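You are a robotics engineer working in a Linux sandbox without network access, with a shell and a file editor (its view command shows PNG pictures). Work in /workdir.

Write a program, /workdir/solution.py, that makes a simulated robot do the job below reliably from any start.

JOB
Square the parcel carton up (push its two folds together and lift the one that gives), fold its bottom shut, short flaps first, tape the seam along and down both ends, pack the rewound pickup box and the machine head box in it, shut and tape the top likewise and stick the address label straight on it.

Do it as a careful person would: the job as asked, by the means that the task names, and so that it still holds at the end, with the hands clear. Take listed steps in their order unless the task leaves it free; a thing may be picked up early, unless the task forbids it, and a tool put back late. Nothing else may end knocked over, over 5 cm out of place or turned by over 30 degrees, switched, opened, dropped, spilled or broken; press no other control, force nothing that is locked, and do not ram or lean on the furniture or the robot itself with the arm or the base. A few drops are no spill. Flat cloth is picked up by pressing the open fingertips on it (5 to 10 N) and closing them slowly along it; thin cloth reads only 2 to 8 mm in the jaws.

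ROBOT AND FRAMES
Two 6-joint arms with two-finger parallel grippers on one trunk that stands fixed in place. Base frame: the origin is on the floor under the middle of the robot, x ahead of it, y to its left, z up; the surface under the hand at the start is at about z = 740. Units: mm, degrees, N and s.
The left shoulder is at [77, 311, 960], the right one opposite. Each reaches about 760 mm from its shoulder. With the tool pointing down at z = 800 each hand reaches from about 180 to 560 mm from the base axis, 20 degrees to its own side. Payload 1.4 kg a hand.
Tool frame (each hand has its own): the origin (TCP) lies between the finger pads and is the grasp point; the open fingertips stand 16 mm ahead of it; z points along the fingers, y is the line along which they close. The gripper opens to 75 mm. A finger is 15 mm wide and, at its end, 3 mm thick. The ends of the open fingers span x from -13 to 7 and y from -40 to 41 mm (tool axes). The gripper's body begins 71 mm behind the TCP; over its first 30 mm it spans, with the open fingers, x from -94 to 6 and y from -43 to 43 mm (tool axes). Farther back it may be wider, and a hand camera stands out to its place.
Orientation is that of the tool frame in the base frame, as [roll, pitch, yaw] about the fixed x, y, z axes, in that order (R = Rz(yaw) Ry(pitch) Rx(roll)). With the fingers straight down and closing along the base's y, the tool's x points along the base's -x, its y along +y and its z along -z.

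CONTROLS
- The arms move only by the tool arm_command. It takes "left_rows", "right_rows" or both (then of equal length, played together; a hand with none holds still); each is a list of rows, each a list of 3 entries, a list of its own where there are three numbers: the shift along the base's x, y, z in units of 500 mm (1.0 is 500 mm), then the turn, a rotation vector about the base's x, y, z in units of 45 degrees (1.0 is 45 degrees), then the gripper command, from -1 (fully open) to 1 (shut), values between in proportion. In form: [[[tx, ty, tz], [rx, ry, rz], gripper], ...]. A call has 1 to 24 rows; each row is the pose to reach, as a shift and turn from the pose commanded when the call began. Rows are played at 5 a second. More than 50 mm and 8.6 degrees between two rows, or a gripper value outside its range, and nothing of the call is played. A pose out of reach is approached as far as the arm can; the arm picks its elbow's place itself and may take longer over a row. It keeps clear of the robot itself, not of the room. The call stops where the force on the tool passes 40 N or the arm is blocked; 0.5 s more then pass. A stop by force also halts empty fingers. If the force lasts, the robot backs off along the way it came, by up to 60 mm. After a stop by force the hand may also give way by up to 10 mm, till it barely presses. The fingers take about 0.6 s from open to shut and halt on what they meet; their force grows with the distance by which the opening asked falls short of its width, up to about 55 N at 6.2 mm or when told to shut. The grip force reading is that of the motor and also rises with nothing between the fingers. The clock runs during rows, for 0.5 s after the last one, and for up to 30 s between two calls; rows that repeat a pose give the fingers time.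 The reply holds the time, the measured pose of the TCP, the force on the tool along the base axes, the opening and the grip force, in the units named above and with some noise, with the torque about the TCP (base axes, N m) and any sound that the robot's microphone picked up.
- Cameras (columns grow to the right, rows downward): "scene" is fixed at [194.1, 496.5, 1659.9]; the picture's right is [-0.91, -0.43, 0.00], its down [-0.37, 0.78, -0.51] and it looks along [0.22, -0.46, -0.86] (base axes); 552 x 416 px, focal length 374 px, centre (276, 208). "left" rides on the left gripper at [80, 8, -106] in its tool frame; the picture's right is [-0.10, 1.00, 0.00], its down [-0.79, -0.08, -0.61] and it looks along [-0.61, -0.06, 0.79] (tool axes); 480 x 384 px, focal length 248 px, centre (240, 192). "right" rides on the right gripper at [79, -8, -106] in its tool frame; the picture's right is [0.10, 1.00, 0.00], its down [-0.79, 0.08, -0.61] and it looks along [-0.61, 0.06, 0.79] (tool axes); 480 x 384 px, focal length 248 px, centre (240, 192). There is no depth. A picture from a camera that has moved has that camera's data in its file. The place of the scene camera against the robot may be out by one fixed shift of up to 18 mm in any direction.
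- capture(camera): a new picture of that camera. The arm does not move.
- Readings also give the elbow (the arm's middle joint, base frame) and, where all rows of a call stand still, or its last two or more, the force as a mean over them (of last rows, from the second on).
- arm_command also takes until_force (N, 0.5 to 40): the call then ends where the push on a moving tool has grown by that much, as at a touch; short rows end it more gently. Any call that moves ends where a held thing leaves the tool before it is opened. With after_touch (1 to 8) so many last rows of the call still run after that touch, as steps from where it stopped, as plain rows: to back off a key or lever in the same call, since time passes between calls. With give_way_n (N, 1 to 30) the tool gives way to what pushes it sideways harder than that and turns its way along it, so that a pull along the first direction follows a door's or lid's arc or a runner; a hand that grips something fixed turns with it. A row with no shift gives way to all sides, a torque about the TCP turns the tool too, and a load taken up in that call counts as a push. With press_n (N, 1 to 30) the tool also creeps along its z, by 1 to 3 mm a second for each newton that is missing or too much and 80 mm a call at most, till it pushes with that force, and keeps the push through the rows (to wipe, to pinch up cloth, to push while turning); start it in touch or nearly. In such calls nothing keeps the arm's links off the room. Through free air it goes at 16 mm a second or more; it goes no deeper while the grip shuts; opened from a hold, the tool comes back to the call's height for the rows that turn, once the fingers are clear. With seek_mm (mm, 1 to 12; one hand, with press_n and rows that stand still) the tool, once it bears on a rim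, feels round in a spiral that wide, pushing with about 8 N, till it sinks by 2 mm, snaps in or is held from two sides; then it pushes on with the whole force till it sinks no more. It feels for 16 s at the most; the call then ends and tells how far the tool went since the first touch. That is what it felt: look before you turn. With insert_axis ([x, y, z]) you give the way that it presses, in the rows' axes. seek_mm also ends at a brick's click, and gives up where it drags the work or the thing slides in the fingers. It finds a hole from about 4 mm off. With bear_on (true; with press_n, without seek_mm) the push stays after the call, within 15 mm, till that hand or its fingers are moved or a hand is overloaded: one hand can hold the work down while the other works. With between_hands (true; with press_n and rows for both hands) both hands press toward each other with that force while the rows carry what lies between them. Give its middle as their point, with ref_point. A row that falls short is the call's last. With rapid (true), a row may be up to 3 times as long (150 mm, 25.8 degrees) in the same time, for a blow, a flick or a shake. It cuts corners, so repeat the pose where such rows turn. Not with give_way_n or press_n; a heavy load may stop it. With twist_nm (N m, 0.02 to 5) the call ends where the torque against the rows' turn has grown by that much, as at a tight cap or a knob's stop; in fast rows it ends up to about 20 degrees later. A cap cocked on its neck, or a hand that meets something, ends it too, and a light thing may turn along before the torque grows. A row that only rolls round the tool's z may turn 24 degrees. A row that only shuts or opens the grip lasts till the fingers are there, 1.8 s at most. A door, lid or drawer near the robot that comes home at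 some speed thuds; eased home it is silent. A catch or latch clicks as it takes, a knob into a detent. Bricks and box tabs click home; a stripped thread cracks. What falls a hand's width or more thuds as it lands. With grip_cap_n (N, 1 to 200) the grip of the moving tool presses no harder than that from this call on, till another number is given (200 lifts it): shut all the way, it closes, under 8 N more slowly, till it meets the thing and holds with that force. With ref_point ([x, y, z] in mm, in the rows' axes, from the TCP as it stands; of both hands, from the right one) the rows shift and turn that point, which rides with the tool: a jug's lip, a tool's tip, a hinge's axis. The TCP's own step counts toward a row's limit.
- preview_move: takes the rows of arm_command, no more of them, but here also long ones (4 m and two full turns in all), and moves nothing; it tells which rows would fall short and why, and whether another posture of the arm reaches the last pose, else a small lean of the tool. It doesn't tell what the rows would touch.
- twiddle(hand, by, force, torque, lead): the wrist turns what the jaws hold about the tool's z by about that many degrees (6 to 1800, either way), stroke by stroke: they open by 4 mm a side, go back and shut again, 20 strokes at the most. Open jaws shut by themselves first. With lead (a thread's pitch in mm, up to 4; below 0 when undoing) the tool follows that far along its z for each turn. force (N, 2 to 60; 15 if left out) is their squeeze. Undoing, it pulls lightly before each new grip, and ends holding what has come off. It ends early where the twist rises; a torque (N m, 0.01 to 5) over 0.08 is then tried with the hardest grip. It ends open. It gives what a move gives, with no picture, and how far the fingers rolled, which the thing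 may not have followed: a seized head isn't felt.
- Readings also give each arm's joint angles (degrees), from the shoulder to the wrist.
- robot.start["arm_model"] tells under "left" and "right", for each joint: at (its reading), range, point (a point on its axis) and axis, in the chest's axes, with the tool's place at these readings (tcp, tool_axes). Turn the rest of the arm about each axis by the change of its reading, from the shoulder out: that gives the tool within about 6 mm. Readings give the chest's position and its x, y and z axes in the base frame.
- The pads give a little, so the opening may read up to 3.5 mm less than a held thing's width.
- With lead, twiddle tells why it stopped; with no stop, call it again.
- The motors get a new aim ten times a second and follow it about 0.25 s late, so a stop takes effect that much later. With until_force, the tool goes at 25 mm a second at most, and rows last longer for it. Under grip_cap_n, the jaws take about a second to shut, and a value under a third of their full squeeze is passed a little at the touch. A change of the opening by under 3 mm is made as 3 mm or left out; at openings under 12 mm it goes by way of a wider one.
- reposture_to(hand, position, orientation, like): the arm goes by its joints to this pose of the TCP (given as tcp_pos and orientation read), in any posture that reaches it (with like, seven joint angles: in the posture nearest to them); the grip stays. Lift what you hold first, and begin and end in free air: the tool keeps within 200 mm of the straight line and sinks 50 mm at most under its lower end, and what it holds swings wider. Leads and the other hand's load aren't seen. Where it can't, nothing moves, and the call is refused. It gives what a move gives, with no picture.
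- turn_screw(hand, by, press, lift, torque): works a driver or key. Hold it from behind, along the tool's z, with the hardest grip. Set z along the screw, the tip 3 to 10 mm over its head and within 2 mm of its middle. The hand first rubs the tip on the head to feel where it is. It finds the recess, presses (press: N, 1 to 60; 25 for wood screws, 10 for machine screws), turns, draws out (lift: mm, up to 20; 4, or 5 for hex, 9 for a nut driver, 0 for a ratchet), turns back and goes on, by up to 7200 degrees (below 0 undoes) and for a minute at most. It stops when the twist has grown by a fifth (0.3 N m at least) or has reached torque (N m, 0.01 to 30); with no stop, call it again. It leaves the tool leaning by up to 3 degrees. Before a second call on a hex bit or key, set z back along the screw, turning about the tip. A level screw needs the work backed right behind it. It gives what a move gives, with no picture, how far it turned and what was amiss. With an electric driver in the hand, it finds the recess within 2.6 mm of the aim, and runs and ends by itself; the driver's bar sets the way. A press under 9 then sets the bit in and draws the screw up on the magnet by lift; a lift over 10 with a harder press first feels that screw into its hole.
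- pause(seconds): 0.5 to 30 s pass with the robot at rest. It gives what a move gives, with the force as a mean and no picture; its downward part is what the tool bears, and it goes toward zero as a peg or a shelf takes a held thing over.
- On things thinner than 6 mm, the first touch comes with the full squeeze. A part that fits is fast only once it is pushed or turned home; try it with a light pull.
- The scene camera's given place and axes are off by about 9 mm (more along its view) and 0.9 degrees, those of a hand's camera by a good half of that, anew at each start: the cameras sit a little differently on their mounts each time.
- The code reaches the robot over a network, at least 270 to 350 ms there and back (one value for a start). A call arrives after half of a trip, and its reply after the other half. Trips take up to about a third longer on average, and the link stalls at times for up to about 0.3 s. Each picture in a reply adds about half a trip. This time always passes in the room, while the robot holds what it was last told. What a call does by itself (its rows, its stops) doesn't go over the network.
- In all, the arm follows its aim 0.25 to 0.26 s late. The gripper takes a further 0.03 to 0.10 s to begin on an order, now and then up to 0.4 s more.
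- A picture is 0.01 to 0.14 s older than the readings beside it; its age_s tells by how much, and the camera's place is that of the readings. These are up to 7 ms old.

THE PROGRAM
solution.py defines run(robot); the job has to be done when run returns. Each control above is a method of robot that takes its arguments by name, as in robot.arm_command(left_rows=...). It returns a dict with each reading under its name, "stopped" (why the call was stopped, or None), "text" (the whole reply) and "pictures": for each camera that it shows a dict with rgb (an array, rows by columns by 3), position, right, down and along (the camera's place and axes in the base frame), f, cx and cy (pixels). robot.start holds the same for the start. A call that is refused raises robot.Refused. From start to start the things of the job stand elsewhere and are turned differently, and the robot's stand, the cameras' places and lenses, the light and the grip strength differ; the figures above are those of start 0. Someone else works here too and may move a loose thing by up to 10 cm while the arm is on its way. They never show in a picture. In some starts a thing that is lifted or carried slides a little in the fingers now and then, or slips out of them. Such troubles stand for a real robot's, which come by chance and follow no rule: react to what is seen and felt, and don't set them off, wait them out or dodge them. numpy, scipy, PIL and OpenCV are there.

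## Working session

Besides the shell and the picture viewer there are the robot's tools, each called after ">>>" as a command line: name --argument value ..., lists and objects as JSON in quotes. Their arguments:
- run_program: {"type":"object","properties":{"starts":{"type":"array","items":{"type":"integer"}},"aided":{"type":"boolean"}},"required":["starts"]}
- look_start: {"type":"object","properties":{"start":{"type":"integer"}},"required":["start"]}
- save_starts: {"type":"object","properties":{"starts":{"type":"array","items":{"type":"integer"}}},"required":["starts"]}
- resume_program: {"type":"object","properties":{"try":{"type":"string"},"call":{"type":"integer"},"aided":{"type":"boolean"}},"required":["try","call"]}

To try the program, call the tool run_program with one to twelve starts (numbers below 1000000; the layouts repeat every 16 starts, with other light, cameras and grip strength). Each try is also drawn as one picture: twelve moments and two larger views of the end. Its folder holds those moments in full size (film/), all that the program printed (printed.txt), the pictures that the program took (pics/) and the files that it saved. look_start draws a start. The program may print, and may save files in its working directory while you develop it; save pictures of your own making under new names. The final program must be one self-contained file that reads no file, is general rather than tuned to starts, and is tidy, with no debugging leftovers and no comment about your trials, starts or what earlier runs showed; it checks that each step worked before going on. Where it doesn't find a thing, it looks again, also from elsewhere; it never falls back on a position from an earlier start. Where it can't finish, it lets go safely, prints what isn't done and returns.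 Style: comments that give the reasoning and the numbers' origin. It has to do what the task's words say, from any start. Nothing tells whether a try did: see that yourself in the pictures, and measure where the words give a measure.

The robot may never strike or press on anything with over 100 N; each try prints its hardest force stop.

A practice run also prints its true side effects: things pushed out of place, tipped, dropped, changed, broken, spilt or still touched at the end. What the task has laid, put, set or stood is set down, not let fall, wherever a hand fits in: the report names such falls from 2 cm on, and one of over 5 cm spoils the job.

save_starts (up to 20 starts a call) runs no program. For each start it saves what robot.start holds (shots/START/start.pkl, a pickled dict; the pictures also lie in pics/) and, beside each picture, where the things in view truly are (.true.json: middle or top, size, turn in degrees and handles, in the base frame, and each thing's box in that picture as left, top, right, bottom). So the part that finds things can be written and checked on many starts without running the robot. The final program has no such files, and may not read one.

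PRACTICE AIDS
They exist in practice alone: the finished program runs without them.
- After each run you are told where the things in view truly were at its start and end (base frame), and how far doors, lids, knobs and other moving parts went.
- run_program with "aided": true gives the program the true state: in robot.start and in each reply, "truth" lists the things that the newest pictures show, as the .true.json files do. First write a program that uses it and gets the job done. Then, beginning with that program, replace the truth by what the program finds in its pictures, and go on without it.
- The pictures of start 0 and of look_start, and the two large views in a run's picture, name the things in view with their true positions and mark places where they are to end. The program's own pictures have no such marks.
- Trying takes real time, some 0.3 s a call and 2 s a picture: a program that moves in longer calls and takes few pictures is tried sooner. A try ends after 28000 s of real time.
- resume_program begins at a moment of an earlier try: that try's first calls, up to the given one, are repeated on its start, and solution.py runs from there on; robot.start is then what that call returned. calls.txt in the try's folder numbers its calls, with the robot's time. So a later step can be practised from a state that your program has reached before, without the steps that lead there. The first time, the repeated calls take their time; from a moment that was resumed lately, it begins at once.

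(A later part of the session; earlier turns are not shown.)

```bash
cd /workdir; cat plan.py; cat watch.py
```

```text
from eyes import *


# ---------------------------------------------------------------- planning

class Trouble(Exception):
    """A step didn't work."""


class Moved(Trouble):
    """A thing isn't where it was."""


class Planner(Arms):
    """Chooses among ways of doing a thing by the room that they leave, and travels round what is known."""

    def __init__(self, robot):
        super().__init__(robot)
        self.things = {}  # name: the boxes that it takes up
        self.carries = {h: None for h in HANDS}  # balls round what a hand holds, in its axes
        self.eye = np.array(robot.start['pictures']['scene']['position']) if 'scene' in robot.start['pictures'] else None

    def room(self, *skip):
        return BODY + [box for name, boxes in self.things.items() if name not in skip for box in boxes]

    def arm(self, hand, *ways):
        """The arm at these ways, or where it is; the robot's own guard wants 40 mm between the hands."""
        return [box for way in ways or [self.want[hand]] for box in grown(arm_boxes(hand, *way[:3]), 12)]

    def rate(self, hand, paths, boxes, touched=(), held=None):
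        """The least of joint margin and clearance along each path. Only the fingertips may come
        near the touched boxes, which are given for all ways of a path at once or for each one."""
        p, R = (np.array([[way[i] for way in path] for path in paths]) for i in (0, 1))
        score = 1.5 * ik(hand, p, R)[1].min(1)
        able = score > 0
        for k, way in enumerate(paths[0]):
            P, radii, _ = arm_balls(hand, p[able, k], R[able, k], way.opening)
            palm = np.r_[hand_points(hand, 0)[0][:, 2] < -30, [True] * 6]
            near = touched[k] if touched and isinstance(touched[0], list) else touched
            gap = np.minimum(clearance(P, radii, boxes, -1e3), clearance(P[:, palm], radii[palm], near) + 4)
            if held is not None:
                load = p[able, k, None] + held[0] @ np.swapaxes(R[able, k], 1, 2)
                gap = np.minimum(gap, clearance(load, held[1], boxes, -1e3))
            score[able] = np.minimum(score[able], gap)
        return score

    def plan(self, hand, path, options, boxes, touched=(), cost=None, held=None, then=()):
        """The option whose path has the most room; beyond 22 mm (15 degrees) only its cost counts."""
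        score = self.rate(hand, [path(*option) for option in options], boxes, touched, held)
        merit = (np.minimum(score, 22) + .02 * np.minimum(score, 50) + 3 * np.minimum(score - 4, 0)
                 - [cost(*option) if cost else 0 for option in options])
        ranked = np.argsort(-merit)[:8]
        best = next((i for i in ranked if self.reaches(hand, path(*options[i]), then)), ranked[0])
        self.planned(hand, path, options[best], score[best])
        return options[best]

    def planned(self, hand, path, option, score):
        if score < -6:
            raise Trouble(f'the {hand} hand finds no room for {path.__name__}')

    def go(self, hand, way, *skip):
        """Through free air, round everything that is known."""
        way = fill(self.want[hand], way)
        for _ in range(3):
            last = self.want[hand]
            ends = [ik(hand, w.p, w.R)[0] for w in (last, way)]
            route = find_route(hand, *ends, max(last.opening, way.opening),
                               self.room(*skip) + self.arm(OTHER[hand]), self.carries[hand])
            if route is None:
                break
            route = np.vstack([route[1:-1:2], route[-1:]])
            if not self.play({hand: [Way(p, R, way.opening, FREE) for p, R in zip(*fk(hand, route))]}):
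                return
        raise Trouble(f'the {hand} hand finds no free way')

    def play(self, paths):
        stopped = super().play(paths)
        if stopped and stopped != 'out of reach':
            raise Trouble(stopped)
        return stopped

    def against(self, hand, ways, step=8):
        """Plays ways while the other hand, which holds the carton, takes up their level force."""
        rows, hold = self.line(hand, ways, step, 5), self.want[OTHER[hand]]
        holds = [hold._replace(push=hold.push + wrench(-w.push[:3] * V(1, 1, 0), (w.p - hold.p) * V(1, 1, 0)))
                 for w in rows]
        stopped = self.play({hand: rows, OTHER[hand]: holds})
        self.want[OTHER[hand]] = hold
        return stopped

    def park(self, hand, *points, ways=()):
        """Takes a hand out of the scene camera's sight of these points, and off these ways of the other one."""
        side, now = 1 if hand == 'left' else -1, ik(hand, *self.want[hand][:2])[0]
        rays = np.array([unit(point - self.eye) for point in points])

        def parking(az, out, up, tilt):
            return [Way(BASE[hand] + heading(side * az) * out + Z * up, tool(side * az, tilt), 75)]

        def cost(*option):
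            way = parking(*option)[0]
            P, radii, _ = arm_balls(hand, way.p, way.R, 75)
            gap = np.linalg.norm(np.cross(P[:, None] - self.eye, rays), axis=-1).min(1) - radii
            return np.maximum(40 - gap, 0).sum() / 10 + np.abs(ik(hand, way.p, way.R)[0] - now).max() / 15

        options = [(az, *rest) for az in range(-10, 81, 10) for rest in [(215, 10, 0), (260, 50, 10)]]
        boxes = self.room() + grown(self.arm(OTHER[hand], *ways), 25)
        self.go(hand, parking(*self.plan(hand, parking, options, boxes, cost=cost))[0])
from plan import *


# ---------------------------------------------------------------- finding the things

# How a thing is looked for: its model, the turns that are tried, and the height of its plainest outline.
Looks = namedtuple('Looks', 'model turns z')
LOOKS = {'carton': Looks(flat_faces, range(-150, -29, 6), TABLE + 7),
         'leaflet': Looks(leaflet_faces, range(-16, 17, 4), TABLE + 130),
         'feeder': Looks(feeder_faces, range(0, 360, 10), TABLE + 87),
         **{name: Looks(functools.partial(lying_box_faces, name, ON_BOARD + size[2]), range(0, 180, 10), ON_BOARD + size[2])
            for name, size in GOODS.items()},
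         'board': Looks(board_faces, (), ON_BOARD),
         'gun': Looks(gun_faces, range(0, 360, 10), TABLE + 50),
         'label': Looks(functools.partial(label_faces, ON_PARCEL), range(0, 180, 10), ON_PARCEL)}
AT_START = [name for name in LOOKS if name != 'label']
LOOSE = 40, 40, 15

# Likely sizes of an arm's lasting errors: its six joints, its place, and its camera's shift and turn on the mount.
BIASES = V(.5, .5, .5, 2.2, 2.2, 2.2, 6, 6, 2, 3, 3, 5, .3, .3, .3)
PLAY = np.diag(V(2, 2, 2, .6, .6, .6) ** 2)  # what those leave unexplained in one picture
SCENE_DOUBT = np.diag(V(10, 10, 10, .6, .6, .6) ** 2)


def sure(found, mm=12, seen=.3):
    return (found.inside > .5 and found.outline > .4 and found.inside + found.outline > 1.15 and found.seen > seen
            and found.error[:2].max() < mm)


def middle_of(name, pose):
    return pose.p - pose.R[:, 0] * 150 * (name == 'gun')


def camera_errors(hand, p, R, camera):
    """How the place and the turn of a hand's camera change with each of the arm's biases."""
    J = jacobian(hand, ik(hand, p, R)[0])
    joints = np.vstack([np.radians(J[:3] * 1000 + np.cross(J[3:].T, camera - p).T), J[3:]])
    return np.c_[joints, np.eye(6, 3), block_diag(R, R)]


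def table_edge(views):
    """Where the green begins, going out from the robot."""
    xs, steps = np.arange(120., 500, 2), 0
    for view in views:
        pixels = view.project(np.dstack([*np.meshgrid(xs, np.arange(-600., 300, 8)), np.full((113, len(xs)), TABLE)]))
        green, seen = (view.read(image, pixels) for image in (view.like('table'), view.open))
        steps += ((green[:, 8:] - green[:, :-8]) * seen[:, 8:] * seen[:, :-8]).sum(0)
    return xs[np.argmax(np.convolve(steps, np.ones(5), 'same'))] + 6


def clutter(views, known, edge, around):
    """Boxes round whatever else lies on the table near a point: what no view shows as green."""
    xs, ys = np.arange(edge + 20, 760, 5), np.arange(around[1] - 420, around[1] + 60, 5)
    points = np.dstack([*np.meshgrid(xs, ys), np.full((len(ys), len(xs)), TABLE + 10)])
    green = other = 0
    for view in views:
        for box in grown(known, 12):
            view.hide(corners_of(box))
        seen, like = (view.read(image, view.project(points)) for image in (view.open, view.like('table')))
        green, other = green + seen * like, other + seen * (1 - like)
    odd = cv2.morphologyEx(np.uint8((other > .5) & (green < .3)), cv2.MORPH_OPEN, np.ones((5, 5)))
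    tiles = [points[i:i + 24, j:j + 24][odd[i:i + 24, j:j + 24] > 0] for i in range(0, len(ys), 24) for j in range(0, len(xs), 24)]
    return [Box((tile.min(0) + tile.max(0)) / 2, np.eye(3), np.ptp(tile, axis=0) + (10, 10, 60)) for tile in tiles if len(tile) > 8]


class Watcher(Planner):
    def __init__(self, robot):
        super().__init__(robot)
        self.green, self.fix = {}, None  # each camera's shade of the table; the scene camera's error
        self.landmarks = {}  # name: faces, of the things that haven't been touched since they were seen
        self.knowledge = {hand: np.diag(BIASES ** -2) for hand in HANDS}  # inverse covariance of the biases
        self.goods, self.carton, self.flaps = {}, None, dict.fromkeys(SIDES, 0)
        self.packed, self.taped, self.label_on, self.lost = [], 0, None, set()

    def view(self, camera, hands=HANDS):
        """A new picture, without what these hands hide."""
        picture = self.call('capture', camera=camera)['pictures'][camera]
        if camera != 'scene':
            A = camera_errors(camera, *self.reading(camera), picture['position'])
            view = View(picture, A @ self.bias[camera], A @ np.linalg.solve(self.knowledge[camera], A.T) + PLAY, self.green.get(camera))
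            view.hand, view.errors = camera, A
        elif self.fix is None:
            view = View(picture, np.zeros(6), SCENE_DOUBT)
        else:
            view = View(picture, self.fix, SCENE_DOUBT / 900, self.green[camera])
        self.green[camera] = view.green
        for box in BODY * (camera == 'scene'):
            view.hide(corners_of(box))
        for hand in hands:
            p, R = self.pose(hand)
            hide_arm(view, hand, p, R, self.opening(hand), hand == camera)
            if self.carries[hand] and hand != camera:
                view.hide(p + self.carries[hand][0] @ R.T, 20)
        return view

    def learn(self, views):
        """The readings are off mostly by a fixed angle in each joint. Every fitted picture of a hand's
        camera tells more about these, as a measurement does in a Kalman filter."""
        for view in views:
            if view.hand and (view.fix - view.usual) @ view.trust @ (view.fix - view.usual) < 40:
                after, A, hand = np.linalg.inv(view.doubt), view.errors, view.hand
                told = after - view.trust
                blur = A.T @ np.linalg.inv(np.eye(6) + told @ PLAY)
                self.knowledge[hand] = self.knowledge[hand] + blur @ told @ A
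                surprise = after @ view.fix - view.trust @ view.usual - told @ A @ self.bias[hand]
                self.bias[hand] = self.bias[hand] + np.linalg.solve(self.knowledge[hand], blur @ surprise)

    def glance(self, hand, target, distance=350, bearing=0, dip=80):
        """A picture that looks down by about this dip, with the target over the shut fingers."""
        side = 1 if hand == 'left' else -1
        place, axes = V(80, 8 * side, -106), frame(V(-.61, -.06 * side, .79), V(-.1 * side, 1, 0)) @ exp(X * 16)
        ahead = azimuth(target - BASE[hand])

        def viewing(az, slope, far, roll):
            along = heading(ahead + az) * cos(slope) - Z * sin(slope)
            R = frame(along, heading(ahead + az - 90)) @ Rz(roll) @ axes.T
            return [Way(target - along * far - R @ place, R, 0)]

        options = grid({bearing, bearing * .75, bearing * .5}, range(80, 29, -10), (distance, distance - 40), range(0, 360, 15))
        option = self.plan(hand, viewing, options, self.room() + self.arm(OTHER[hand]),
                           cost=lambda az, slope, far, roll: abs(az - bearing) / 8 + abs(dip - slope) / 4 + (distance - far) / 20)
        self.go(hand, viewing(*option)[0])
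        self.grip(hand, 0)  # the picture is older than the readings, so the arm must have come to rest
        return self.view(hand)

    def scenery(self, name=None):
        """What is known to be in the pictures besides this thing."""
        faces = [face for other, faces in self.landmarks.items() if other != name for face in faces]
        if name == 'carton' and self.packed and self.taped < 2:
            faces += prism(Pose(self.carton.at(0, 0, -HALF[2]), self.carton.R), oblong(-80, 80, -62, 62), 0, 44, '', 'goods')
        if name == 'label' or name in self.goods and self.in_carton(self.goods[name].p):
            faces += carton_faces(self.carton, self.flaps.values())
        return faces

    def in_carton(self, point):
        return bool(self.carton) and (abs((point - self.carton.c) @ self.carton.R)[:2] < HALF[:2]).all()

    def resting(self, name, x, y):
        """The height of a box's top at this place: on the board, in the carton or on the table."""
        point = V(x, y, TABLE + 6)
        on_board = box_distance(point, self.things['board'][0]) < 0
        return (ON_BOARD if on_board else TABLE + 2 * CARD * self.in_carton(point)) + GOODS[name][2]

    def survey(self):
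        """Finds the things in the scene camera's picture, and then from close by. The hands' cameras
        are where they are read to within 5 mm, so all pictures together also set the scene camera right."""
        for hand in HANDS:
            self.park(hand, *[V(x, y, TABLE + 20) for x in (300, 450, 600) for y in range(-550, 400, 100)])
        views, places = [self.view('scene')], {}
        self.search(views, places)
        wanted = [('left', 'carton'), ('left', 'feeder'), ('right', 'carton'), ('right', 'gun')]
        for turn in range(11):
            missing = [('right' if name in ('carton', 'gun', 'leaflet') else 'left', name) for name in AT_START if name not in places]
            if turn >= len(wanted) and not missing:
                break
            hand, name = wanted[turn] if turn < len(wanted) else missing[turn % len(missing)]
            target = self.expected(name, places)[0]
            if name == 'feeder':
                target = np.mean([self.expected(other, places)[0] for other in ('feeder', 'feeder', *GOODS)], 0)
            self.make_room(hand, target)
            views.append(self.glance(hand, target + Z * 20, 380, (0, 35, -35)[turn // 4 % 3]))
            self.search(views, places)
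        else:
            raise Trouble('not found: ' + ', '.join(name for _, name in missing))
        self.fix = views[0].fix
        self.learn(views)
        known = [box for name, boxes in self.things.items() for box in boxes]
        self.things['clutter'] = clutter(views, known, self.edge, self.gun.p)
        del self.landmarks['carton']

    def make_room(self, hand, point):
        """Parks the other hand if it is near."""
        if np.linalg.norm((self.want[OTHER[hand]].p - point)[:2]) < 380:
            self.park(OTHER[hand], point)

    def expected(self, name, places):
        """Where a thing is or is likely to be, and how far from there to look. The carton lies
        before the robot with the leaflet behind it, the gun to its right and the board to its left."""
        if name in places:
            return middle_of(name, placed(*places[name][:2], TABLE, places[name][2])), 40
        if name == 'carton' or 'carton' not in places:
            return V(470, -150, TABLE), 330
        flat = V(*places['carton'][:2], TABLE)
        if name in ('leaflet', 'gun'):
            return flat + (X * 270 if name == 'leaflet' else -Y * 310), 300
        if name == 'feeder' or 'feeder' not in places:
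            return flat + V(40, 400, 0), 300
        return V(*places['feeder'][:2], TABLE) - heading(places['feeder'][2]) * (67 if name == 'board' else 150), 120

    def search(self, views, places):
        """Looks in the newest view for what is still missing, and fits everything to all views."""
        view = views[-1]
        if len(views) > 1 and places:
            view.align(self.scenery())
            fit([view], lambda _: [], [0], [1], scenery=self.scenery())
        for name in AT_START:
            model, turns, z = LOOKS[name]
            if name == 'board':
                if name not in places and 'feeder' in places:
                    places[name] = V(*self.expected(name, places)[0][:2], places['feeder'][2])
            elif name not in places or name in (*GOODS, 'gun'):
                middle, reach = self.expected(name, {other: place for other, place in places.items() if other != name})
                found = seek([view], model, grid(turns), z, middle, reach, LOOSE, self.scenery(name))
                self.sighted(name, found)
                if sure(found, 20):
                    places[name], self.landmarks[name] = found.values, model(*found.values)
                    view.correct(found.views[0].fix)
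        if not places:
            return

        def everything(edge, *values):
            return table_faces(edge) + [face for k, name in enumerate(places) for face in LOOKS[name].model(*values[3 * k:3 * k + 3])]

        start = [table_edge(views), *np.concatenate(list(places.values()))]
        self.edge, *values = fit(views, everything, start, [40, *LOOSE * len(places)], reaches=(6, 4, 3, 2, 2), trust=2).values
        self.landmarks['table'] = table_faces(self.edge)
        for name, place in zip(places, np.reshape(values, (-1, 3))):
            places[name] = place
            self.put(name, *place)

    def sighted(self, name, found):
        pass

    def put(self, name, x, y, yaw):
        """Takes note of where a thing has been seen."""
        model, _, top = LOOKS[name]
        if name in GOODS:
            top = top if self.fix is None else self.resting(name, x, y)
            model, self.goods[name] = functools.partial(lying_box_faces, name, top), placed(x, y, top, yaw)
            self.things[name] = [box_of(name, self.goods[name])]
        elif name == 'carton':
            self.lay_flat(x, y, yaw, 2)
        elif name == 'gun':
            self.gun = placed(x, y, TABLE + 29, yaw)
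            self.things[name] = gun_boxes(self.gun)
        elif name == 'feeder':
            self.label = placed(x, y, top, yaw)
            self.things[name] = [Box(self.label.p + self.label.R @ V(26, 0, -38), self.label.R, (118, 120, 75))]
        elif name == 'label':
            self.label_on = placed(x, y, top, yaw)
        elif name == 'board':
            self.things[name] = [Box(V(x, y, TABLE + 6), Rz(yaw), (320, 200, 12))]
        else:
            self.things[name] = [Box(V(x, y, top), frame(Rz(yaw) @ V(152, 0, 262), heading(yaw - 90)), (422, 40, 305))]
        self.landmarks[name] = model(x, y, yaw)

    def lay_flat(self, x, y, yaw, angle):
        self.flat, self.angle = Pose(V(x, y, TABLE) - heading(yaw) * HALF[1] * cos(angle), Rz(yaw)), angle
        self.carton, self.things['carton'] = None, tube(self.flat, angle)

    # ------------------------------------------------------------ following the things

    def fit_carton(self, views, reach, carton, flaps):
        """Looks for the carton round where it is thought to be. Its values are its place and turn,
        the angle between its walls and those of its flaps."""
        def model(x, y, az, angle, *flaps):
            return carton_faces(posed(carton, x, y, az, angle), flaps)

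        (x, y, z), angle, standing = carton.c, np.degrees(np.arccos(carton.skew)), carton.R[2, 2] > .5
        limp, open_ = carton.foot == ON_FLAPS and not standing, standing and min(flaps) < 80
        angles = (angle, 2.2, 25, 45, 65, 87) if limp and reach > 50 else (angle,)
        guesses = grid(azimuth(carton.R[:, 0]) + np.arange(-(reach // 18), reach // 18 + 1) * 6, angles, *zip(flaps))
        spread, scenery = (*LOOSE, 12 if limp else 3, *[7 if open_ else 1] * 4), self.scenery('carton')
        found = seek(views, model, guesses, z, V(x, y, 0), reach, spread, scenery)
        if not open_ or reach < 50:
            return found

        # A flap may stand far from where it was bent to.
        values = found.values
        for k, side in enumerate(SIDES, 4):
            tried = [values] + [np.where(np.arange(8) == k, angle, values) for angle in range(-72, 93, 4)]
            values = max(tried, key=lambda other: sum(view.evidence(model(*other), side) for view in found.views)
                         - min(abs(other[k] - flaps[k - 4]) / 25, 1))
        return fit(found.views, model, values, spread, None, scenery, (4, 3, 2, 2))

    def postures(self):
        """The carton and its flaps as they should be, and then as they would be if the last step has gone wrong."""
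        if self.carton is None:
            middle = self.flat.p + self.flat.R[:, 0] * HALF[1] * cos(self.angle)
            return [(lying(*middle[:2], azimuth(-self.flat.R[:, 0]), self.angle, ON_FLAPS), (0, 0, 0, 0))]
        carton, az = self.carton, azimuth(self.carton.R[:, 0])
        own = carton, [self.flaps[side] for side in SIDES]
        if self.taped > 1 or self.packed:
            return [own]

        def standing(foot, angle):
            return Carton(V(*carton.c[:2], TABLE + foot), Rz(az), foot, 0.), [angle] * 4

        others = [(lying(*carton.c[:2], az, 90, ON_BOTTOM if self.taped else ON_FLAPS), (0, 0, 0, 0)),
                  standing(ON_FLAPS, 90 * self.taped)] + [standing(ON_BOTTOM, 0)] * self.taped
        return [own] + [other for other in others if other[0].foot != carton.foot or abs(other[0].R[2, 2] - carton.R[2, 2]) > .5]

    def locate(self, name, views, reach, any_posture=False):
        """Looks for a thing round where it is thought to be. Returns the fit, how far off that is,
        and the function that takes it for true."""
        pose = self.whereabouts(name)
        if name == 'carton':
            fits = []
            for carton, flaps in self.postures()[:None if any_posture else 1]:
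                if not fits or fits[0][0].outline < .7:
                    fits.append((self.fit_carton(views, reach, carton, flaps), carton))
            found, carton = max(fits, key=lambda pair: merit(pair[0]))
            accept = functools.partial(self.put_carton, carton, *found.values)
        else:
            def box(x, y, yaw):
                return lying_box_faces(name, self.resting(name, x, y), x, y, yaw)

            model, turns, z = LOOKS[name]._replace(model=box, z=pose.p[2]) if name in GOODS else LOOKS[name]
            turns = azimuth(pose.R[:, 0]) + (V(-8, 0, 8) if reach < 50 else np.arange(-1, 1, 2 / len(turns)) * len(turns) * 5)
            found = seek(views, model, grid(turns), z, pose.p, reach, LOOSE, self.scenery(name))
            accept = functools.partial(self.put, name, *found.values)
        x, y, yaw = found.values[:3]
        shift = middle_of(name, placed(x, y, pose.p[2], yaw)) - middle_of(name, pose)
        self.sighted(name, found)
        return found, np.linalg.norm([*shift[:2], 2 * wrap(yaw - azimuth(pose.R[:, 0]))]), accept

    def put_carton(self, carton, x, y, az, angle, *flaps):
        standing = carton.R[2, 2] > .5
        self.carton, self.flaps = posed(carton, x, y, az, angle), dict(zip(SIDES, np.multiply(flaps, standing)))
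        if angle < 77 and carton.foot == ON_FLAPS and not standing:
            self.lay_flat(x, y, az + 180, angle if angle > 15 else 2)

    def look_at(self, name, *hands):
        """Looks at a thing from where the hands are. Returns how far it is from where it was thought to be."""
        views = [self.view(camera) for camera in ('scene', *hands)]
        sightings = [self.locate(name, views, 30)]
        near, off, _ = sightings[0]
        if near.seen < .15:
            return 0
        if off > 12 or near.outline < .55 or not sure(near, 25, 0):
            sightings.append(self.locate(name, views, 130))
        for found, off, accept in sorted(sightings, key=lambda seen: -merit(seen[0])):
            if sure(found, 25, .15):
                accept()
                self.learn(found.views)
                return off
        if near.inside < .3:
            self.lost.add(name)
            raise Trouble(f'the {name} is not seen')
        return 0

    def confirm(self, name, *hands):
        """Someone may move a thing while the arm is on its way, so it is looked at just before it is touched."""
        if self.look_at(name, *hands) > 25:
            self.allow_for_carton()
            raise Moved(f'the {name} has been moved')

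    def whereabouts(self, name):
        if name == 'carton':
            return Pose(*self.postures()[0][0][:2])
        return {'gun': self.gun, 'feeder': self.label, 'label': self.label_on, **self.goods}[name]

    def find(self, name, hands=HANDS, reach=130):
        """Finds a thing anew with these hands out of the way; where the scene camera won't do, with theirs."""
        middle = middle_of(name, self.whereabouts(name))
        for hand in hands:
            self.park(hand, middle, *[middle + V(x, y, 50) for x in (-90, 90) for y in (-110, 110)])
        views = [self.view('scene')]
        for bearing in 0, 0, 40, -40, None:
            found, _, accept = self.locate(name, views, reach, True)
            if sure(found, 12 if name == 'gun' else 4) and (found.outline > .55 or len(views) > 2):
                accept()
                self.allow_for_carton()
                self.lost.discard(name)
                return self.learn(found.views)
            if bearing is not None:
                hand = sorted(hands, key=lambda hand: np.linalg.norm(middle - BASE[hand]))[(len(views) - 1) % len(hands)]
                if OTHER[hand] in hands:
                    self.make_room(hand, middle)
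                views = [*views[:1], *views[1:][-2:], self.glance(hand, middle, 380, bearing)]
        raise Trouble(f'the {name} is not found')

    def allow_for_carton(self):
        if self.carton:
            self.things['carton'] = grown([self.carton.block(CARD if min(self.flaps.values()) > 80 else FLAP)], 5)

    def strip_contrast(self, hand):
        """How clearly the tape stands out from the card beside it, at the worst of some places along
        this hand's half of the seam and down to 30 mm on its end. Glare pales it, so any change counts."""
        carton, end = self.carton, 1 if hand == 'left' else -1
        target, faces = carton.top(end * 80, 0), carton_faces(self.carton, self.flaps.values())
        view = self.glance(hand, target, 270, wrap(azimuth(-end * carton.R[:, 0]) - azimuth(target - BASE[hand])), 40)
        view.align(faces)
        fit([view], lambda _: faces, [0], [1], reaches=(11, 7, 5, 4, 3, 2, 2))
        stations = [(x, 0) for x in (0, 35, 70, 100)] + [(HALF[0] + 2, z) for z in (-12, -21, -30)]
        middle, beside = (np.median(view.read(view.tones, view.project(np.array(
            [[carton.top(end * x, y, z) for y in ys] for x, z in stations]))), 1) for ys in (range(-8, 9, 2), (-58, -50, -42, 42, 50, 58)))
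        self.note('strip', 100 * np.linalg.norm((middle - beside)[:, :2], axis=1), 100 * (middle - beside)[:, 1], 100 * (middle - beside)[:, 2])
        return np.linalg.norm(middle - beside, axis=1).min()

    def grip_on_box(self, hand, name, hold):
        """Where the hand is on the box that it carries, which may have slid or turned between the pads."""
        def slid(*values):
            return Pose(hold.p + values[:3], exp(values[3:]) @ hold.R)

        def model(*values):
            return box_faces(name, within(Pose(*self.pose(hand)), inverse(slid(*values))), 'paper')

        view, usual = self.view(hand, [hand]), np.zeros(6)
        starts = sorted(grid((-8, 0, 8), (0,), range(-6, 19, 6), (0,), range(-24, 25, 8), (0,)),
                        key=lambda values: -view.judge(model(*values))[3])
        found = max((fit([copy.copy(view)], model, start, (6, 2, 6, 5, 8, 3), usual, reaches=(11, 11, 7, 5, 4, 3, 2, 2))
                     for start in [usual, *starts[:2]]), key=merit)
        self.sighted('hold', found)
        return slid(*found.values) if sure(found, 6) else hold

    def see_laid_label(self, goal):
        """Where the label is that a hand has brought down for this goal."""
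        turns = grid(azimuth(goal.R[:, 0]) + np.arange(-16, 17, 8))
        found = seek([self.view('scene')], held_label_faces, turns, ON_PARCEL, goal.p, 40, LOOSE, self.scenery('label'))
        self.sighted('laid', found)
        if found.seen > .4 and found.inside < .3:
            raise Trouble('the label has not come along')
        return placed(*found.values[:2], goal.p[2], found.values[2]) if sure(found, 5, .4) else goal

    def tape_aside(self, gun):
        """How far the tape, which runs from the roll to the roller as a band 50 mm wide, is seen beside
        where it would be on this gun. The left camera is set by the carton, so the result is too."""
        view, faces = self.view('left', ['left']), carton_faces(self.carton, self.flaps.values())
        view.align(faces)
        found = fit([view], lambda _: faces, [0], [1], reaches=(11, 7, 5, 4, 3, 2, 2))
        x, z = np.meshgrid(np.arange(-110., 0, 3), np.arange(-66., 67), indexing='ij')
        points = gun.p + np.dstack([x, np.interp(x, (-110, -60, 0), (6, 8, -5)), z]) @ gun.R.T
        rows = (points[..., 2] > self.carton.top(0, 0, 6)[2]).all(1)
        profile = view.read(view.like('orange'), view.project(points))[rows].mean(0)
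        score = np.convolve(profile, np.repeat((-1, 1, -1), (8, 50, 8)), 'same') / 50
        self.sighted('tape', found._replace(values=V(score.argmax() - 66, score.max() * 100)))
        return gun.R[:, 2] * (score.argmax() - 66) if score.max() > .3 and found.outline > .5 else None
```

```bash
cd /workdir; cat aided.py; cat things.py; cat ed.py; sed -n 1,60p vs.py
```

```text
"""dev: the job with logs, checkpoints and recorded pictures; the truth, if given, is only compared"""
import os, pickle, glob, time, json, traceback, re
from job import *
from vs import true_places, true_carton
np.set_printoptions(precision=0, suppress=True, linewidth=220)
def I(v): return '['+' '.join(f'{x:.0f}' for x in v)+']'
class Stop(BaseException): pass
class Shadow(Job):
    said={}; n=0; clock=0; step='survey'; until=None; t0=0
    def __init__(s,robot):
        s.truth={t['name']:t for t in robot.start.get('truth') or []}; s.seen={}; super().__init__(robot)
    def call(s,name,**k):
        s.n+=1; r=super().call(name,**k); s.clock=r.get('time',s.clock)
        for t in r.get('truth') or []: s.truth[t['name']]=t; s.seen[t['name']]=s.n
        if name=='arm_command':
            x=[l for l in r['text'].split('\n') if not l.startswith(('left_','right_','chest','time','left joints','right joints','stops so far'))]
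            if len(x)==1 and set(re.findall(r'\w+',x[0]))=={'heard','rip'}: s.rip=True
            elif x or r['stopped']: s.say(f'  #{s.n} !',' '.join(x)[:200] or r['stopped'])
        if name=='capture':
            cam=k['camera']; d=dict(pic=r['pictures'][cam],cam=cam,tag=s.__dict__.pop('tag','view'),step=s.step,n=s.n,pose={h:s.pose(h) for h in HANDS},reading={h:s.reading(h) for h in HANDS},opening={h:s.opening(h) for h in HANDS},truth=r.get('truth'),
               state=copy.deepcopy({k:v for k,v in s.__dict__.items() if k not in('robot','reply','truth','seen','said')}))
            os.makedirs('rec',exist_ok=True); pickle.dump(d,open(f'rec/{s.n:04d}.pkl','wb'))
        return r
    def say(s,*a):
        with open('log.txt','a') as f: print(*a,file=f)
    def brief(s):
        T=s.truth; t=T.get('parcel carton',{})
        a=' '.join(f"{n[14]}{n.split()[3][0].upper()}={x['now']:.0f}" for n,x in sorted(T.items()) if n.startswith('parcel carton ') and 'now' in x and not n.endswith(('back wall','right wall')) and abs(x['now'])>2.5)
        i=T.get('parcel carton inside',{})
        a+=' RIP'*s.__dict__.pop('rip',False)
        return f"{a} in{I(i.get('top',[]))} y{i.get('yaw',0):.0f} t{t.get('tilt',0):.0f}"
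    def note(s,tag,*more):
        word=tag.split()[0]; fresh=word in s.shots and s.truth
        for c in s.shots.get(word,()) if fresh else (): s.tag=tag; s.call('capture',camera=c)
        s.say(f"#{s.n} t{s.reply['time']:.0f} {tag}",*[I(m) if isinstance(m,np.ndarray) else m for m in more],*[f"{h[0]}:e{I(s.error(h)[0])}F{I(s.exerted(h))}o{s.opening(h):.0f}" for h in HANDS if s.want[h] is not s.said.get(h) and tag!='roll'],'| '+s.brief() if fresh else 'RIP'*s.__dict__.pop('rip',False)); s.said=dict(s.want)
    shots={k:('scene',) for k in('flattened','latched','folded','shut','hanging','lifted','laid','over','peeled','released','pinned')}
    def planned(s,hand,path,option,score):
        if path.__name__!='parking' or score<8: s.say('   plan',hand,path.__name__,tuple(x if isinstance(x,str) else int(x) for x in option if not isinstance(x,Pose)),round(score))
        super().planned(hand,path,option,score)
    def sighted(s,name,f):
        T={n:t for n,t in s.truth.items() if s.seen.get(n,0)>s.n-4}; e=''
        try:
            if name in('laid','label'):
                L=s.truth['address label']; e='err'+I(V(*(f.values[:2]-L['centre'][:2]),wrap(f.values[2]-L['yaw'],90)))+f" z{L['foot_top_z']} askew {wrap(L['yaw']-s.truth['parcel carton']['yaw'],90):.0f}"
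            elif name=='tape':
                g=s.truth['red tape gun']; c=np.array(g['centre'],float); d=np.array(g['handles'][0])-c; H=s.held_gun(); G=exp(np.degrees(cross(unit(H.R@V(-89,-17,0)),unit(d))))@H.R
                t=true_carton(s.truth,s.carton); e='true %.0f'%((c+G@V(142,-51.5,0)-H.p-V(*(t[:2]-s.carton.c[:2]),0))@H.R[:,2])
            else:
                t=true_carton(T,s.postures()[0][0]) if name=='carton' and s.fix is not None else true_places(T)[name]
                e=f.values-t; e[2]=wrap(e[2],180); e='err'+I(e if name!='carton' or f.values[4:].any() and abs(f.values[4:]).max()>1 else e[:4])
        except Exception: pass
        if s.fix is not None or not sure(f,20): s.say(f"   see #{s.n} {name} {len(f.views)}v {I(f.values)} {e} o{f.outline:.2f} i{f.inside:.2f} s{f.seen:.2f}"+(f" e{f.error[:2].max():.0f}" if f.error[:2].max()>3 else ''))
    def begin(s,step):
        s.step=step[0].__name__+''.join(' '+a.split()[0] for a in step[1:] if isinstance(a,str))+str(s.taped+1)
        d=dict(s.__dict__); d.pop('robot'); d['reply']={k:v for k,v in s.reply.items() if k!='pictures'}; d['next']=(step[0].__name__,*step[1:])
        pickle.dump(d,open(f"ck_{s.step.replace(' ','_')}_{s.n}_t{s.clock:.2f}.pkl",'wb'))
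        s.say(f"== {s.step} call {s.n} t{s.reply['time']:.0f} real {time.time()-s.t0:.0f} |",s.brief())
        if s.step==s.until: raise Stop
    def lay_label(s,hand,hold,goal):
        if int(os.getcwd().split('start')[-1]) in (117,123,126,120): hold=Pose(Rz(7)@hold.p,Rz(7)@hold.R); s.say('   (label hold spoiled by 7)')
        super().lay_label(hand,hold,goal)
    def troubled(s,t):
        tb=[f'{x.name}:{x.lineno}' for x in traceback.extract_tb(t.__traceback__)[1:] if x.name not in('play','move','move_both')]
        s.say('  TROUBLE',str(t)[:110],'@',' '.join(tb))
def main(robot,cls=Shadow,**attrs):
    resumed=robot.start.get('time',1)>=.01; b=cls.__new__(cls) if resumed else cls(robot); first=None
    if resumed:
        k=os.getcwd().split('_')[-1]; T=robot.start['time']; f=min(sorted(glob.glob(f"/workdir/runs/*_{k}/ck_*.pkl"),key=os.path.getmtime)[::-1],key=lambda f:round(abs(float(f.split('_t')[-1][:-4])-T),2))
        Job.__init__(b,robot); ck=pickle.load(open(f,'rb')); ck.setdefault('checked',ck['taped']); b.__dict__.update(ck); b.robot=robot; b.until=None; first=(getattr(b,b.next[0]),*b.next[1:]); b.say('resumed',f)
    b.__dict__.update(attrs); b.t0=time.time()
    try:
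        if not resumed:
            b.survey(); b.choose_spot(); b.say('spot',I(b.spot),'edge',round(b.edge))
            try:
                P=true_places(b.truth); b.say('survey err',*[f"{n.split()[0]}{I(V(*(b.whereabouts(n).p[:2]-P[n][:2]),wrap(azimuth(b.whereabouts(n).R[:,0])-P[n][2],180)))}" for n in P if n not in('board','leaflet')])
            except Exception: pass
        b.work(first); b.say('DONE t',b.reply['time'],b.brief()); print('done')
    except Stop: pass
    except Exception as e:
        b.say('FAILED',traceback.format_exc()[-500:] if not isinstance(e,Trouble) else e); print('failed in',b.step)
    b.say('bias',*[np.round(b.bias[h][:9],1).tolist() for h in HANDS])
    return b
from core import *


# ---------------------------------------------------------------- the things

# Carton: half the distances between the walls' middle planes, half the walls' height, a flap.
HALF = V(111.75, 76.75, 50.5)
FLAP, CARD = 76.0, 3.5
SIDES = {'left': X, 'right': -X, 'near': Y, 'far': -Y}
# From the walls' middle down to the table: on the open flaps, and on the shut bottom.
ON_FLAPS, ON_BOTTOM = HALF[2] + FLAP, HALF[2] + CARD
ON_BOARD, ON_PARCEL = TABLE + 12, TABLE + 2 * ON_BOTTOM


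class Carton(namedtuple('Carton', 'c R foot skew')):
    """Middle of the walls and axes: x along the seam to the left, z out of the end being worked on.
    Skew is the sine of the angle by which the walls are out of square."""

    def at(self, x, y, z):
        return self.c + self.R @ V(x + y * self.skew, y, z)

    def top(self, x, y, z=0):
        return self.at(x, y, ON_BOTTOM - 1 + z)

    def flap(self, side, angle):
        """Middle of the hinge and axes: y out of the outer face, z up the flap. 90 degrees is shut."""
        n = SIDES[side]
        hinge = n * HALF + Z * (HALF[2] - 4 * abs(n[0]))  # the short flaps fold under the long ones
        up, out = Z * cos(angle) - n * sin(angle), n * cos(angle) + Z * sin(angle)
        return self.at(*hinge), self.R @ np.array([cross(out, up), out, up]).T

    def flap_box(self, side, angle):
        hinge, F = self.flap(side, angle)
        return Box(hinge + F[:, 2] * FLAP / 2, F, (144 if SIDES[side][0] else 214, 12, FLAP))

    def walls(self):
        return [Box(self.at(*(n * (HALF + 4) + Z * (HALF[2] - self.foot) / 2)), self.R,
                    V(227, 157, HALF[2] + self.foot) * (1 - abs(n)) + 12 * abs(n)) for n in SIDES.values()]

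    def block(self, flaps=FLAP):
        height = self.foot + HALF[2] + flaps
        return Box(self.at(0, 0, height / 2 - self.foot), self.R, (227 + 157 * abs(self.skew), 157, height))

    def pinch(self, side, angle, along, skew, sign, opening=0):
        """A grip on a long flap's faces, 20 mm from its edge."""
        hinge, F = self.flap(side, angle)
        z = self.R[:, 0] * sin(skew) - F[:, 2] * cos(skew)
        return Way(hinge + F[:, 2] * (FLAP - 20) + self.R[:, 0] * along, frame(z, sign * cross(F[:, 1], z)),
                   opening, FREE)


def tipped(edge, az, tilt, foot, skew):
    """The carton on its way from lying (0) to standing (90), about the edge that it rolls over."""
    R = exp(heading(az) * (tilt - 90)) @ Rz(az)
    return Carton(edge - Carton(0, R, foot, skew).at(0, HALF[1] + CARD / 2, -foot), R, foot, skew)


def tube(flat, angle):
    """What the carton takes up as it lies on its front wall (x to the right), its side walls at this angle."""
    shift, height = 150 * cos(angle), 150 * sin(angle) + 7
    return [Box(flat.p + flat.R @ V(shift / 2, 0, height / 2), flat.R, (227 + abs(shift), 2 * ON_FLAPS, height))]


# The gun's frame lies in its roller: x from the handle to the nose, y toward the roll, z along the axle.
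GUN_PARTS = [((-107, 60, 0), (110, 110, 58)), ((-30, 12, 0), (84, 50, 58)), ((-231, 34.5, 0), (128, 22, 32))]
GUN_BALLS = np.array([(-285, 34.5, 0, 20), (-250, 34.5, 0, 20), (-107, 60, 0, 58), (-50, 15, 0, 32), (0, 0, 0, 28)])
GUN_WEIGHT, GUN_MIDDLE, ROLLER = 4.4, V(-115, 50, 0), 11.0
BOX_WEIGHT = 2.0
GOODS = {'rewound pickup box': V(110, 52, 40), 'machine head box': V(125, 50, 35)}
LABEL = V(114, 76, 0)

Pose = namedtuple('Pose', 'p R')


def within(frame_, inner):
    return Pose(frame_.p + frame_.R @ inner.p, frame_.R @ inner.R)


def inverse(pose):
    return Pose(-pose.p @ pose.R, pose.R.T)


def gun_boxes(gun):
    return [Box(gun.p + gun.R @ V(*c), gun.R, size) for c, size in GUN_PARTS]


def box_of(name, top):
    return Box(top.p - top.R[:, 2] * GOODS[name][2] / 2, top.R, GOODS[name])


def grown(boxes, by):
    return [Box(b.c, b.R, np.add(b.size, 2 * by)) for b in boxes]


def grid(*axes):
    return list(itertools.product(*axes))
def sub(f,a,b,n=1):
    s=open(f).read(); assert s.count(a)>=1, (f,a[:70]); assert n==0 or s.count(a)==n,(f,s.count(a),a[:70]); open(f,'w').write(s.replace(a,b))
def between(f,a,b,new):
    s=open(f).read(); i=s.index(a); j=s.index(b,i+1) if b else len(s); open(f,'w').write(s[:i]+new+s[j:])
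"""dev: access to recorded pictures"""
import pickle,glob,os,numpy as np,cv2
import job; job.Carton.__new__.__defaults__=(0.,)
def recs(pat): return [dict(pickle.load(open(f,'rb')),file=f) for f in sorted(glob.glob(f'/workdir/runs/{pat}/rec/*.pkl'))]
def index():
    out=[]
    old={d['file']:d for d in pickle.load(open('/workdir/v/index.pkl','rb'))} if os.path.exists('/workdir/v/index.pkl') else {}
    for f in sorted(glob.glob('/workdir/runs/*/rec/*.pkl')):
        if f in old: out.append(old[f]); continue
        try: d=pickle.load(open(f,'rb'))
        except Exception: continue
        r=f.split('/')[-3]; out.append(dict(file=f,run=int(r[:3]),k=int(r.split('start')[1]),cam=d['cam'],tag=d['tag'],step=d['step'],n=d['n']))
    pickle.dump(out,open('/workdir/v/index.pkl','wb')); return out
def get(**k):
    return [d for d in index() if all((v(d[a]) if callable(v) else d[a]==v) for a,v in k.items())]
def load(d): return dict(pickle.load(open(d['file'],'rb')),**d)
def sheet(ims,cols,out='/workdir/v/a.png',s=1):
    ims=[cv2.resize(i,None,fx=s,fy=s,interpolation=cv2.INTER_AREA if s<1 else cv2.INTER_CUBIC) for i in ims]
    h=max(i.shape[0] for i in ims); w=max(i.shape[1] for i in ims); W=np.zeros((h*((len(ims)+cols-1)//cols),w*cols,3),np.uint8)
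    for k,i in enumerate(ims): W[k//cols*h:k//cols*h+i.shape[0],k%cols*w:k%cols*w+i.shape[1]]=i
    cv2.imwrite(out,W[...,::-1])
from eyes import *
def truth(d): return {t['name']:t for t in d['truth'] or []}
def view(d,fix=None,arms=True):
    if d['cam']!='scene': v=View(d['pic'],(8,3))
    elif fix is None: v=View(d['pic'],(10,.6))
    else: v=View(d['pic'],(.1,.01),fix=fix)
    v.pic=d['pic']['rgb']
    if arms:
        for h in HANDS:
            if d['cam'] in ('scene',h): hide_arm(v,h,*d['pose'][h],d['opening'][h],d['cam']==h)
    return v
def drawn(v,faces,s=2,box=None,text='',pad=25):
    im=v.pic.copy(); im[v.open<.5]=im[v.open<.5]//2+np.uint8([0,0,70]); im=cv2.resize(im,None,fx=s,fy=s,interpolation=cv2.INTER_CUBIC)
    for F in faces:
        F=v.shows(F); e=v.edges(F,2*v.coarse) if F else None
        if e is None: continue
        w,n,o,sure,part,_=e; P=w@v.project(np.vstack([f.corners for f in F]))
        for p,nn,oo,ss in zip(P,n,o,sure):
            t=nn[::-1]*(1,-1)*2; a,b=(np.int32(((p+k*t)+.5)*s*16-8) for k in(-1,1)); cv2.line(im,tuple(map(int,a)),tuple(map(int,b)),(0,255,255) if ss>.2 and abs(oo)<1.2*v.coarse else (255,0,255),1,cv2.LINE_AA,4)
    if box=='auto':
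        P=v.project(np.vstack([f.corners for F in faces for f in F])); m=(P.min(0)+P.max(0))/2; r=np.ptp(P,axis=0).max()/2+pad
        M=np.array([[1,0,-(m[0]-r)*s],[0,1,-(m[1]-r)*s]]); im=cv2.warpAffine(im,M.round(),(int(2*r*s),)*2); im=cv2.resize(im,(400,400),interpolation=cv2.INTER_AREA)
    for i,t in enumerate(text.split('\n')): cv2.putText(im,t,(3,13+15*i),0,.45,(255,255,0),1,cv2.LINE_AA)
    return im
def true_models(T):
    M={}
    if 'parcel carton inside' in T:
        t=T['parcel carton inside']; R=Rz(t['yaw']); p=np.array(t['top'],float)+R[:,1]*44.5+R[:,0]*76.75
        M['flat']=(flat_faces,V(p[0],p[1],t['yaw']))
    if 'red tape gun' in T:
        g=T['red tape gun']; p=np.array(g['centre'])+Rz(g['yaw'])@V(142,-51.5,0); M['gun']=(gun_faces,V(p[0],p[1],g['yaw']))
    if 'address label' in T: t=T['address label']; M['label']=(feeder_faces,V(*t['centre'][:2],t['yaw']+90))
    for n in GOODS:
        if n in T: t=T[n]; M[n]=(functools.partial(lying_box_faces,n,t['foot_top_z'][1]),V(*t['centre'][:2],t['yaw']))
    return M

from watch import *
class Fake(Watcher):
    """replays one recorded picture at a time"""
```

```bash
cd /workdir; cp solution.py shim.py; cat > solution.py <<'E'
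import time
def run(robot):
    a=time.time()
    robot.pause(seconds=8)
    open('times.txt','w').write(f'{a} {time.time()}')
E
grep '^==' runs/094_start118/log.txt | cut -c1-70; tail -3 runs/094_start118/log.txt | cut -c1-200; head -5 runs/094_start118/calls.txt; awk '{print $2}' runs/094_start118/calls.txt | sort | uniq -c | sort -rn | head
```

```text
== turn_gun1 call 28 t66 real 114 |  in[337 -49 818] y-95 t0
== square_up1 call 42 t98 real 181 |  in[337 -49 818] y-95 t0
== stand_up1 call 104 t238 real 419 | lW=84 in[400 -33 818] y-106 t0
== flare far1 call 137 t305 real 537 | bB=5 lW=86 in[352 -126 911] y-5
== fold_short left1 call 159 t354 real 608 | bB=-4 lW=85 in[350 -127 9
== fold_short right1 call 180 t410 real 691 | bB=-4 lB=71 lW=87 in[351
== shut1 call 199 t457 real 762 | bB=-4 lB=71 lW=87 rB=71 in[348 -126 
== tape1 call 241 t557 real 973 | bB=90 fB=90 lB=90 lW=90 rB=90 in[358
== check_strip2 call 295 t674 real 1244 | bB=90 fB=90 lB=90 lW=90 rB=9
== swing2 call 313 t709 real 1293 | bB=90 fB=90 lB=90 lW=90 rB=90 in[3
== roll_over2 call 334 t744 real 1353 | bB=90 fB=90 lB=90 lW=90 rB=90 
== stand_up2 call 362 t804 real 1462 | bB=90 fB=90 lB=90 lW=90 rB=90 i
== pack machine2 call 391 t863 real 1596 | bB=90 fB=90 fT=3 lB=90 lW=9
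== pack rewound2 call 427 t931 real 1752 | bB=90 fB=90 fT=3 lB=90 lW=9
== pack rewound2 call 433 t943 real 1779 | bB=90 fB=90 fT=3 lB=90 lW=9
== flare far2 call 466 t1004 real 1932 | bB=90 fB=90 fT=3 lB=90 lW=90 
== fold_short left2 call 488 t1046 real 2039 | bB=90 fB=90 fT=-8 lB=90
== fold_short right2 call 508 t1089 real 2143 | bB=90 fB=90 fT=-8 lB=9
== shut2 call 529 t1139 real 2258 | bB=90 fB=90 fT=-8 lB=90 lT=66 lW=9
== tape2 call 568 t1228 real 2487 | bB=90 bT=90 fB=90 fT=90 lB=90 lT=9
== check_strip3 call 622 t1346 real 2747 | bB=90 bT=90 fB=90 fT=90 lB=
== move_gun3 call 641 t1388 real 2803 | bB=90 bT=90 fB=90 fT=90 lB=90 
== move_gun3 call 655 t1416 real 2854 | bB=90 bT=90 fB=90 fT=90 lB=90 
== stick_label3 call 668 t1438 real 2889 | bB=90 bT=90 fB=90 fT=90 lB=
== press_label3 call 693 t1488 real 2997 | bB=90 bT=90 fB=90 fT=90 lB=
   see #729 label 2v [375 -106 -51] err[-0 1 -0] z[845.0, 845.0] askew -1 o0.84 i0.99 s0.61
DONE t 1571.1 bB=90 bT=90 fB=90 fT=90 lB=90 lT=90 lW=90 rB=90 rT=90 in[353 -125 748] y-50 t90
bias [0.0, 0.5, 0.2, 1.7, 0.6, -1.5, 6.5, 2.6, 1.1] [0.1, 0.1, 0.1, -0.5, -1.2, 1.1, -3.3, 4.5, 1.0]
1 0.2 s preview_move
2 2.5 s arm_command
3 2.9 s preview_move
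4 8.7 s arm_command
5 11.8 s arm_command
      1 997.1
      1 996.6
      1 995.5
      1 994.5
      1 994.0
      1 990.4
      1 990.0
      1 988.5
      1 982.8
      1 982.4
```

>>> run_program --starts '[0]' --aided true

```text
start 0: the program ran to its end; ended at 9 s after 1 calls; force stops 0; side effects: none; picture: runs/095_start0/film.png
truly, at the start (base frame, mm): rewound pickup box middle [609.0, 105.0, 772.0], turned -174.0 degrees; parcel carton inside top [478.0, -128.0, 818.0], turned -108.0 degrees; machine head box middle [600.0, 195.0, 769.0], turned -174.0 degrees; address label middle [450.0, 135.0, 827.0], turned 96.0 degrees; parcel carton back bottom flap middle [390.0, -257.0, 751.0], turned to 0.0 degrees (shut 90.0, open 0.0); parcel carton front bottom flap middle [436.0, -114.0, 742.0], turned to 0.0 degrees (shut 90.0, open 0.0); parcel carton left bottom flap middle [450.0, -82.0, 748.0], turned to 0.0 degrees (shut 90.0, open 0.0); parcel carton back wall middle [474.0, -284.0, 751.0], turned to 178.0 degrees (shut 90.0, open 0.0); parcel carton left wall middle [531.0, -108.0, 748.0], turned to 2.0 degrees (shut 90.0, open 0.0); label feeder middle [424.0, 132.0, 789.0], turned 96.0 degrees; parcel carton back top flap middle [559.0, -311.0, 751.0], turned to 0.0 degrees (shut 90.0, open 0.0); parcel carton front top flap middle [605.0, -169.0, 742.0], turned to 0.0 degrees (shut 90.0, open 0.0); parcel carton left top flap middle [612.0, -134.0, 748.0], turned to 0.0 degrees (shut 90.0, open 0.0); olive work board middle [517.0, 141.0, 746.0], turned 96.0 degrees
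truly, at the end (base frame, mm): rewound pickup box middle [609.0, 105.0, 772.0], turned -174.0 degrees; parcel carton inside top [478.0, -128.0, 818.0], turned -108.0 degrees; machine head box middle [600.0, 195.0, 769.0], turned -174.0 degrees; address label middle [450.0, 135.0, 827.0], turned 96.0 degrees; parcel carton back bottom flap middle [390.0, -257.0, 751.0], turned to 0.0 degrees (shut 90.0, open 0.0); parcel carton front bottom flap middle [436.0, -114.0, 742.0], turned to 0.0 degrees (shut 90.0, open 0.0); parcel carton left bottom flap middle [450.0, -82.0, 748.0], turned to 0.0 degrees (shut 90.0, open 0.0); parcel carton back wall middle [474.0, -284.0, 751.0], turned to 178.0 degrees (shut 90.0, open 0.0); parcel carton left wall middle [531.0, -108.0, 748.0], turned to 2.0 degrees (shut 90.0, open 0.0); label feeder middle [424.0, 132.0, 789.0], turned 96.0 degrees; parcel carton back top flap middle [559.0, -311.0, 751.0], turned to 0.0 degrees (shut 90.0, open 0.0); parcel carton front top flap middle [605.0, -169.0, 742.0], turned to 0.0 degrees (shut 90.0, open 0.0); parcel carton left top flap middle [612.0, -134.0, 748.0], turned to 0.0 degrees (shut 90.0, open 0.0); olive work board middle [517.0, 141.0, 746.0], turned 96.0 degrees
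truly, parts that move: parcel carton back bottom flap turns from 90 (shut) to 0 (open) degrees: 0 at the start, 0 to 0 on the way, 0 at the end; parcel carton front bottom flap turns from 90 (shut) to 0 (open) degrees: 0 at the start, 0 to 0 on the way, 0 at the end; parcel carton left bottom flap turns from 90 (shut) to 0 (open) degrees: 0 at the start, 0 to 0 on the way, 0 at the end; parcel carton back wall turns from 90 (shut) to 0 (open) degrees: 178 at the start, 178 to 178 on the way, 178 at the end; parcel carton left wall turns from 90 (shut) to 0 (open) degrees: 2 at the start, 2 to 2 on the way, 2 at the end; parcel carton back top flap turns from 90 (shut) to 0 (open) degrees: 0 at the start, 0 to 0 on the way, 0 at the end; parcel carton front top flap turns from 90 (shut) to 0 (open) degrees: 0 at the start, 0 to 0 on the way, 0 at the end; parcel carton left top flap turns from 90 (shut) to 0 (open) degrees: 0 at the start, 0 to 0 on the way, 0 at the end
```

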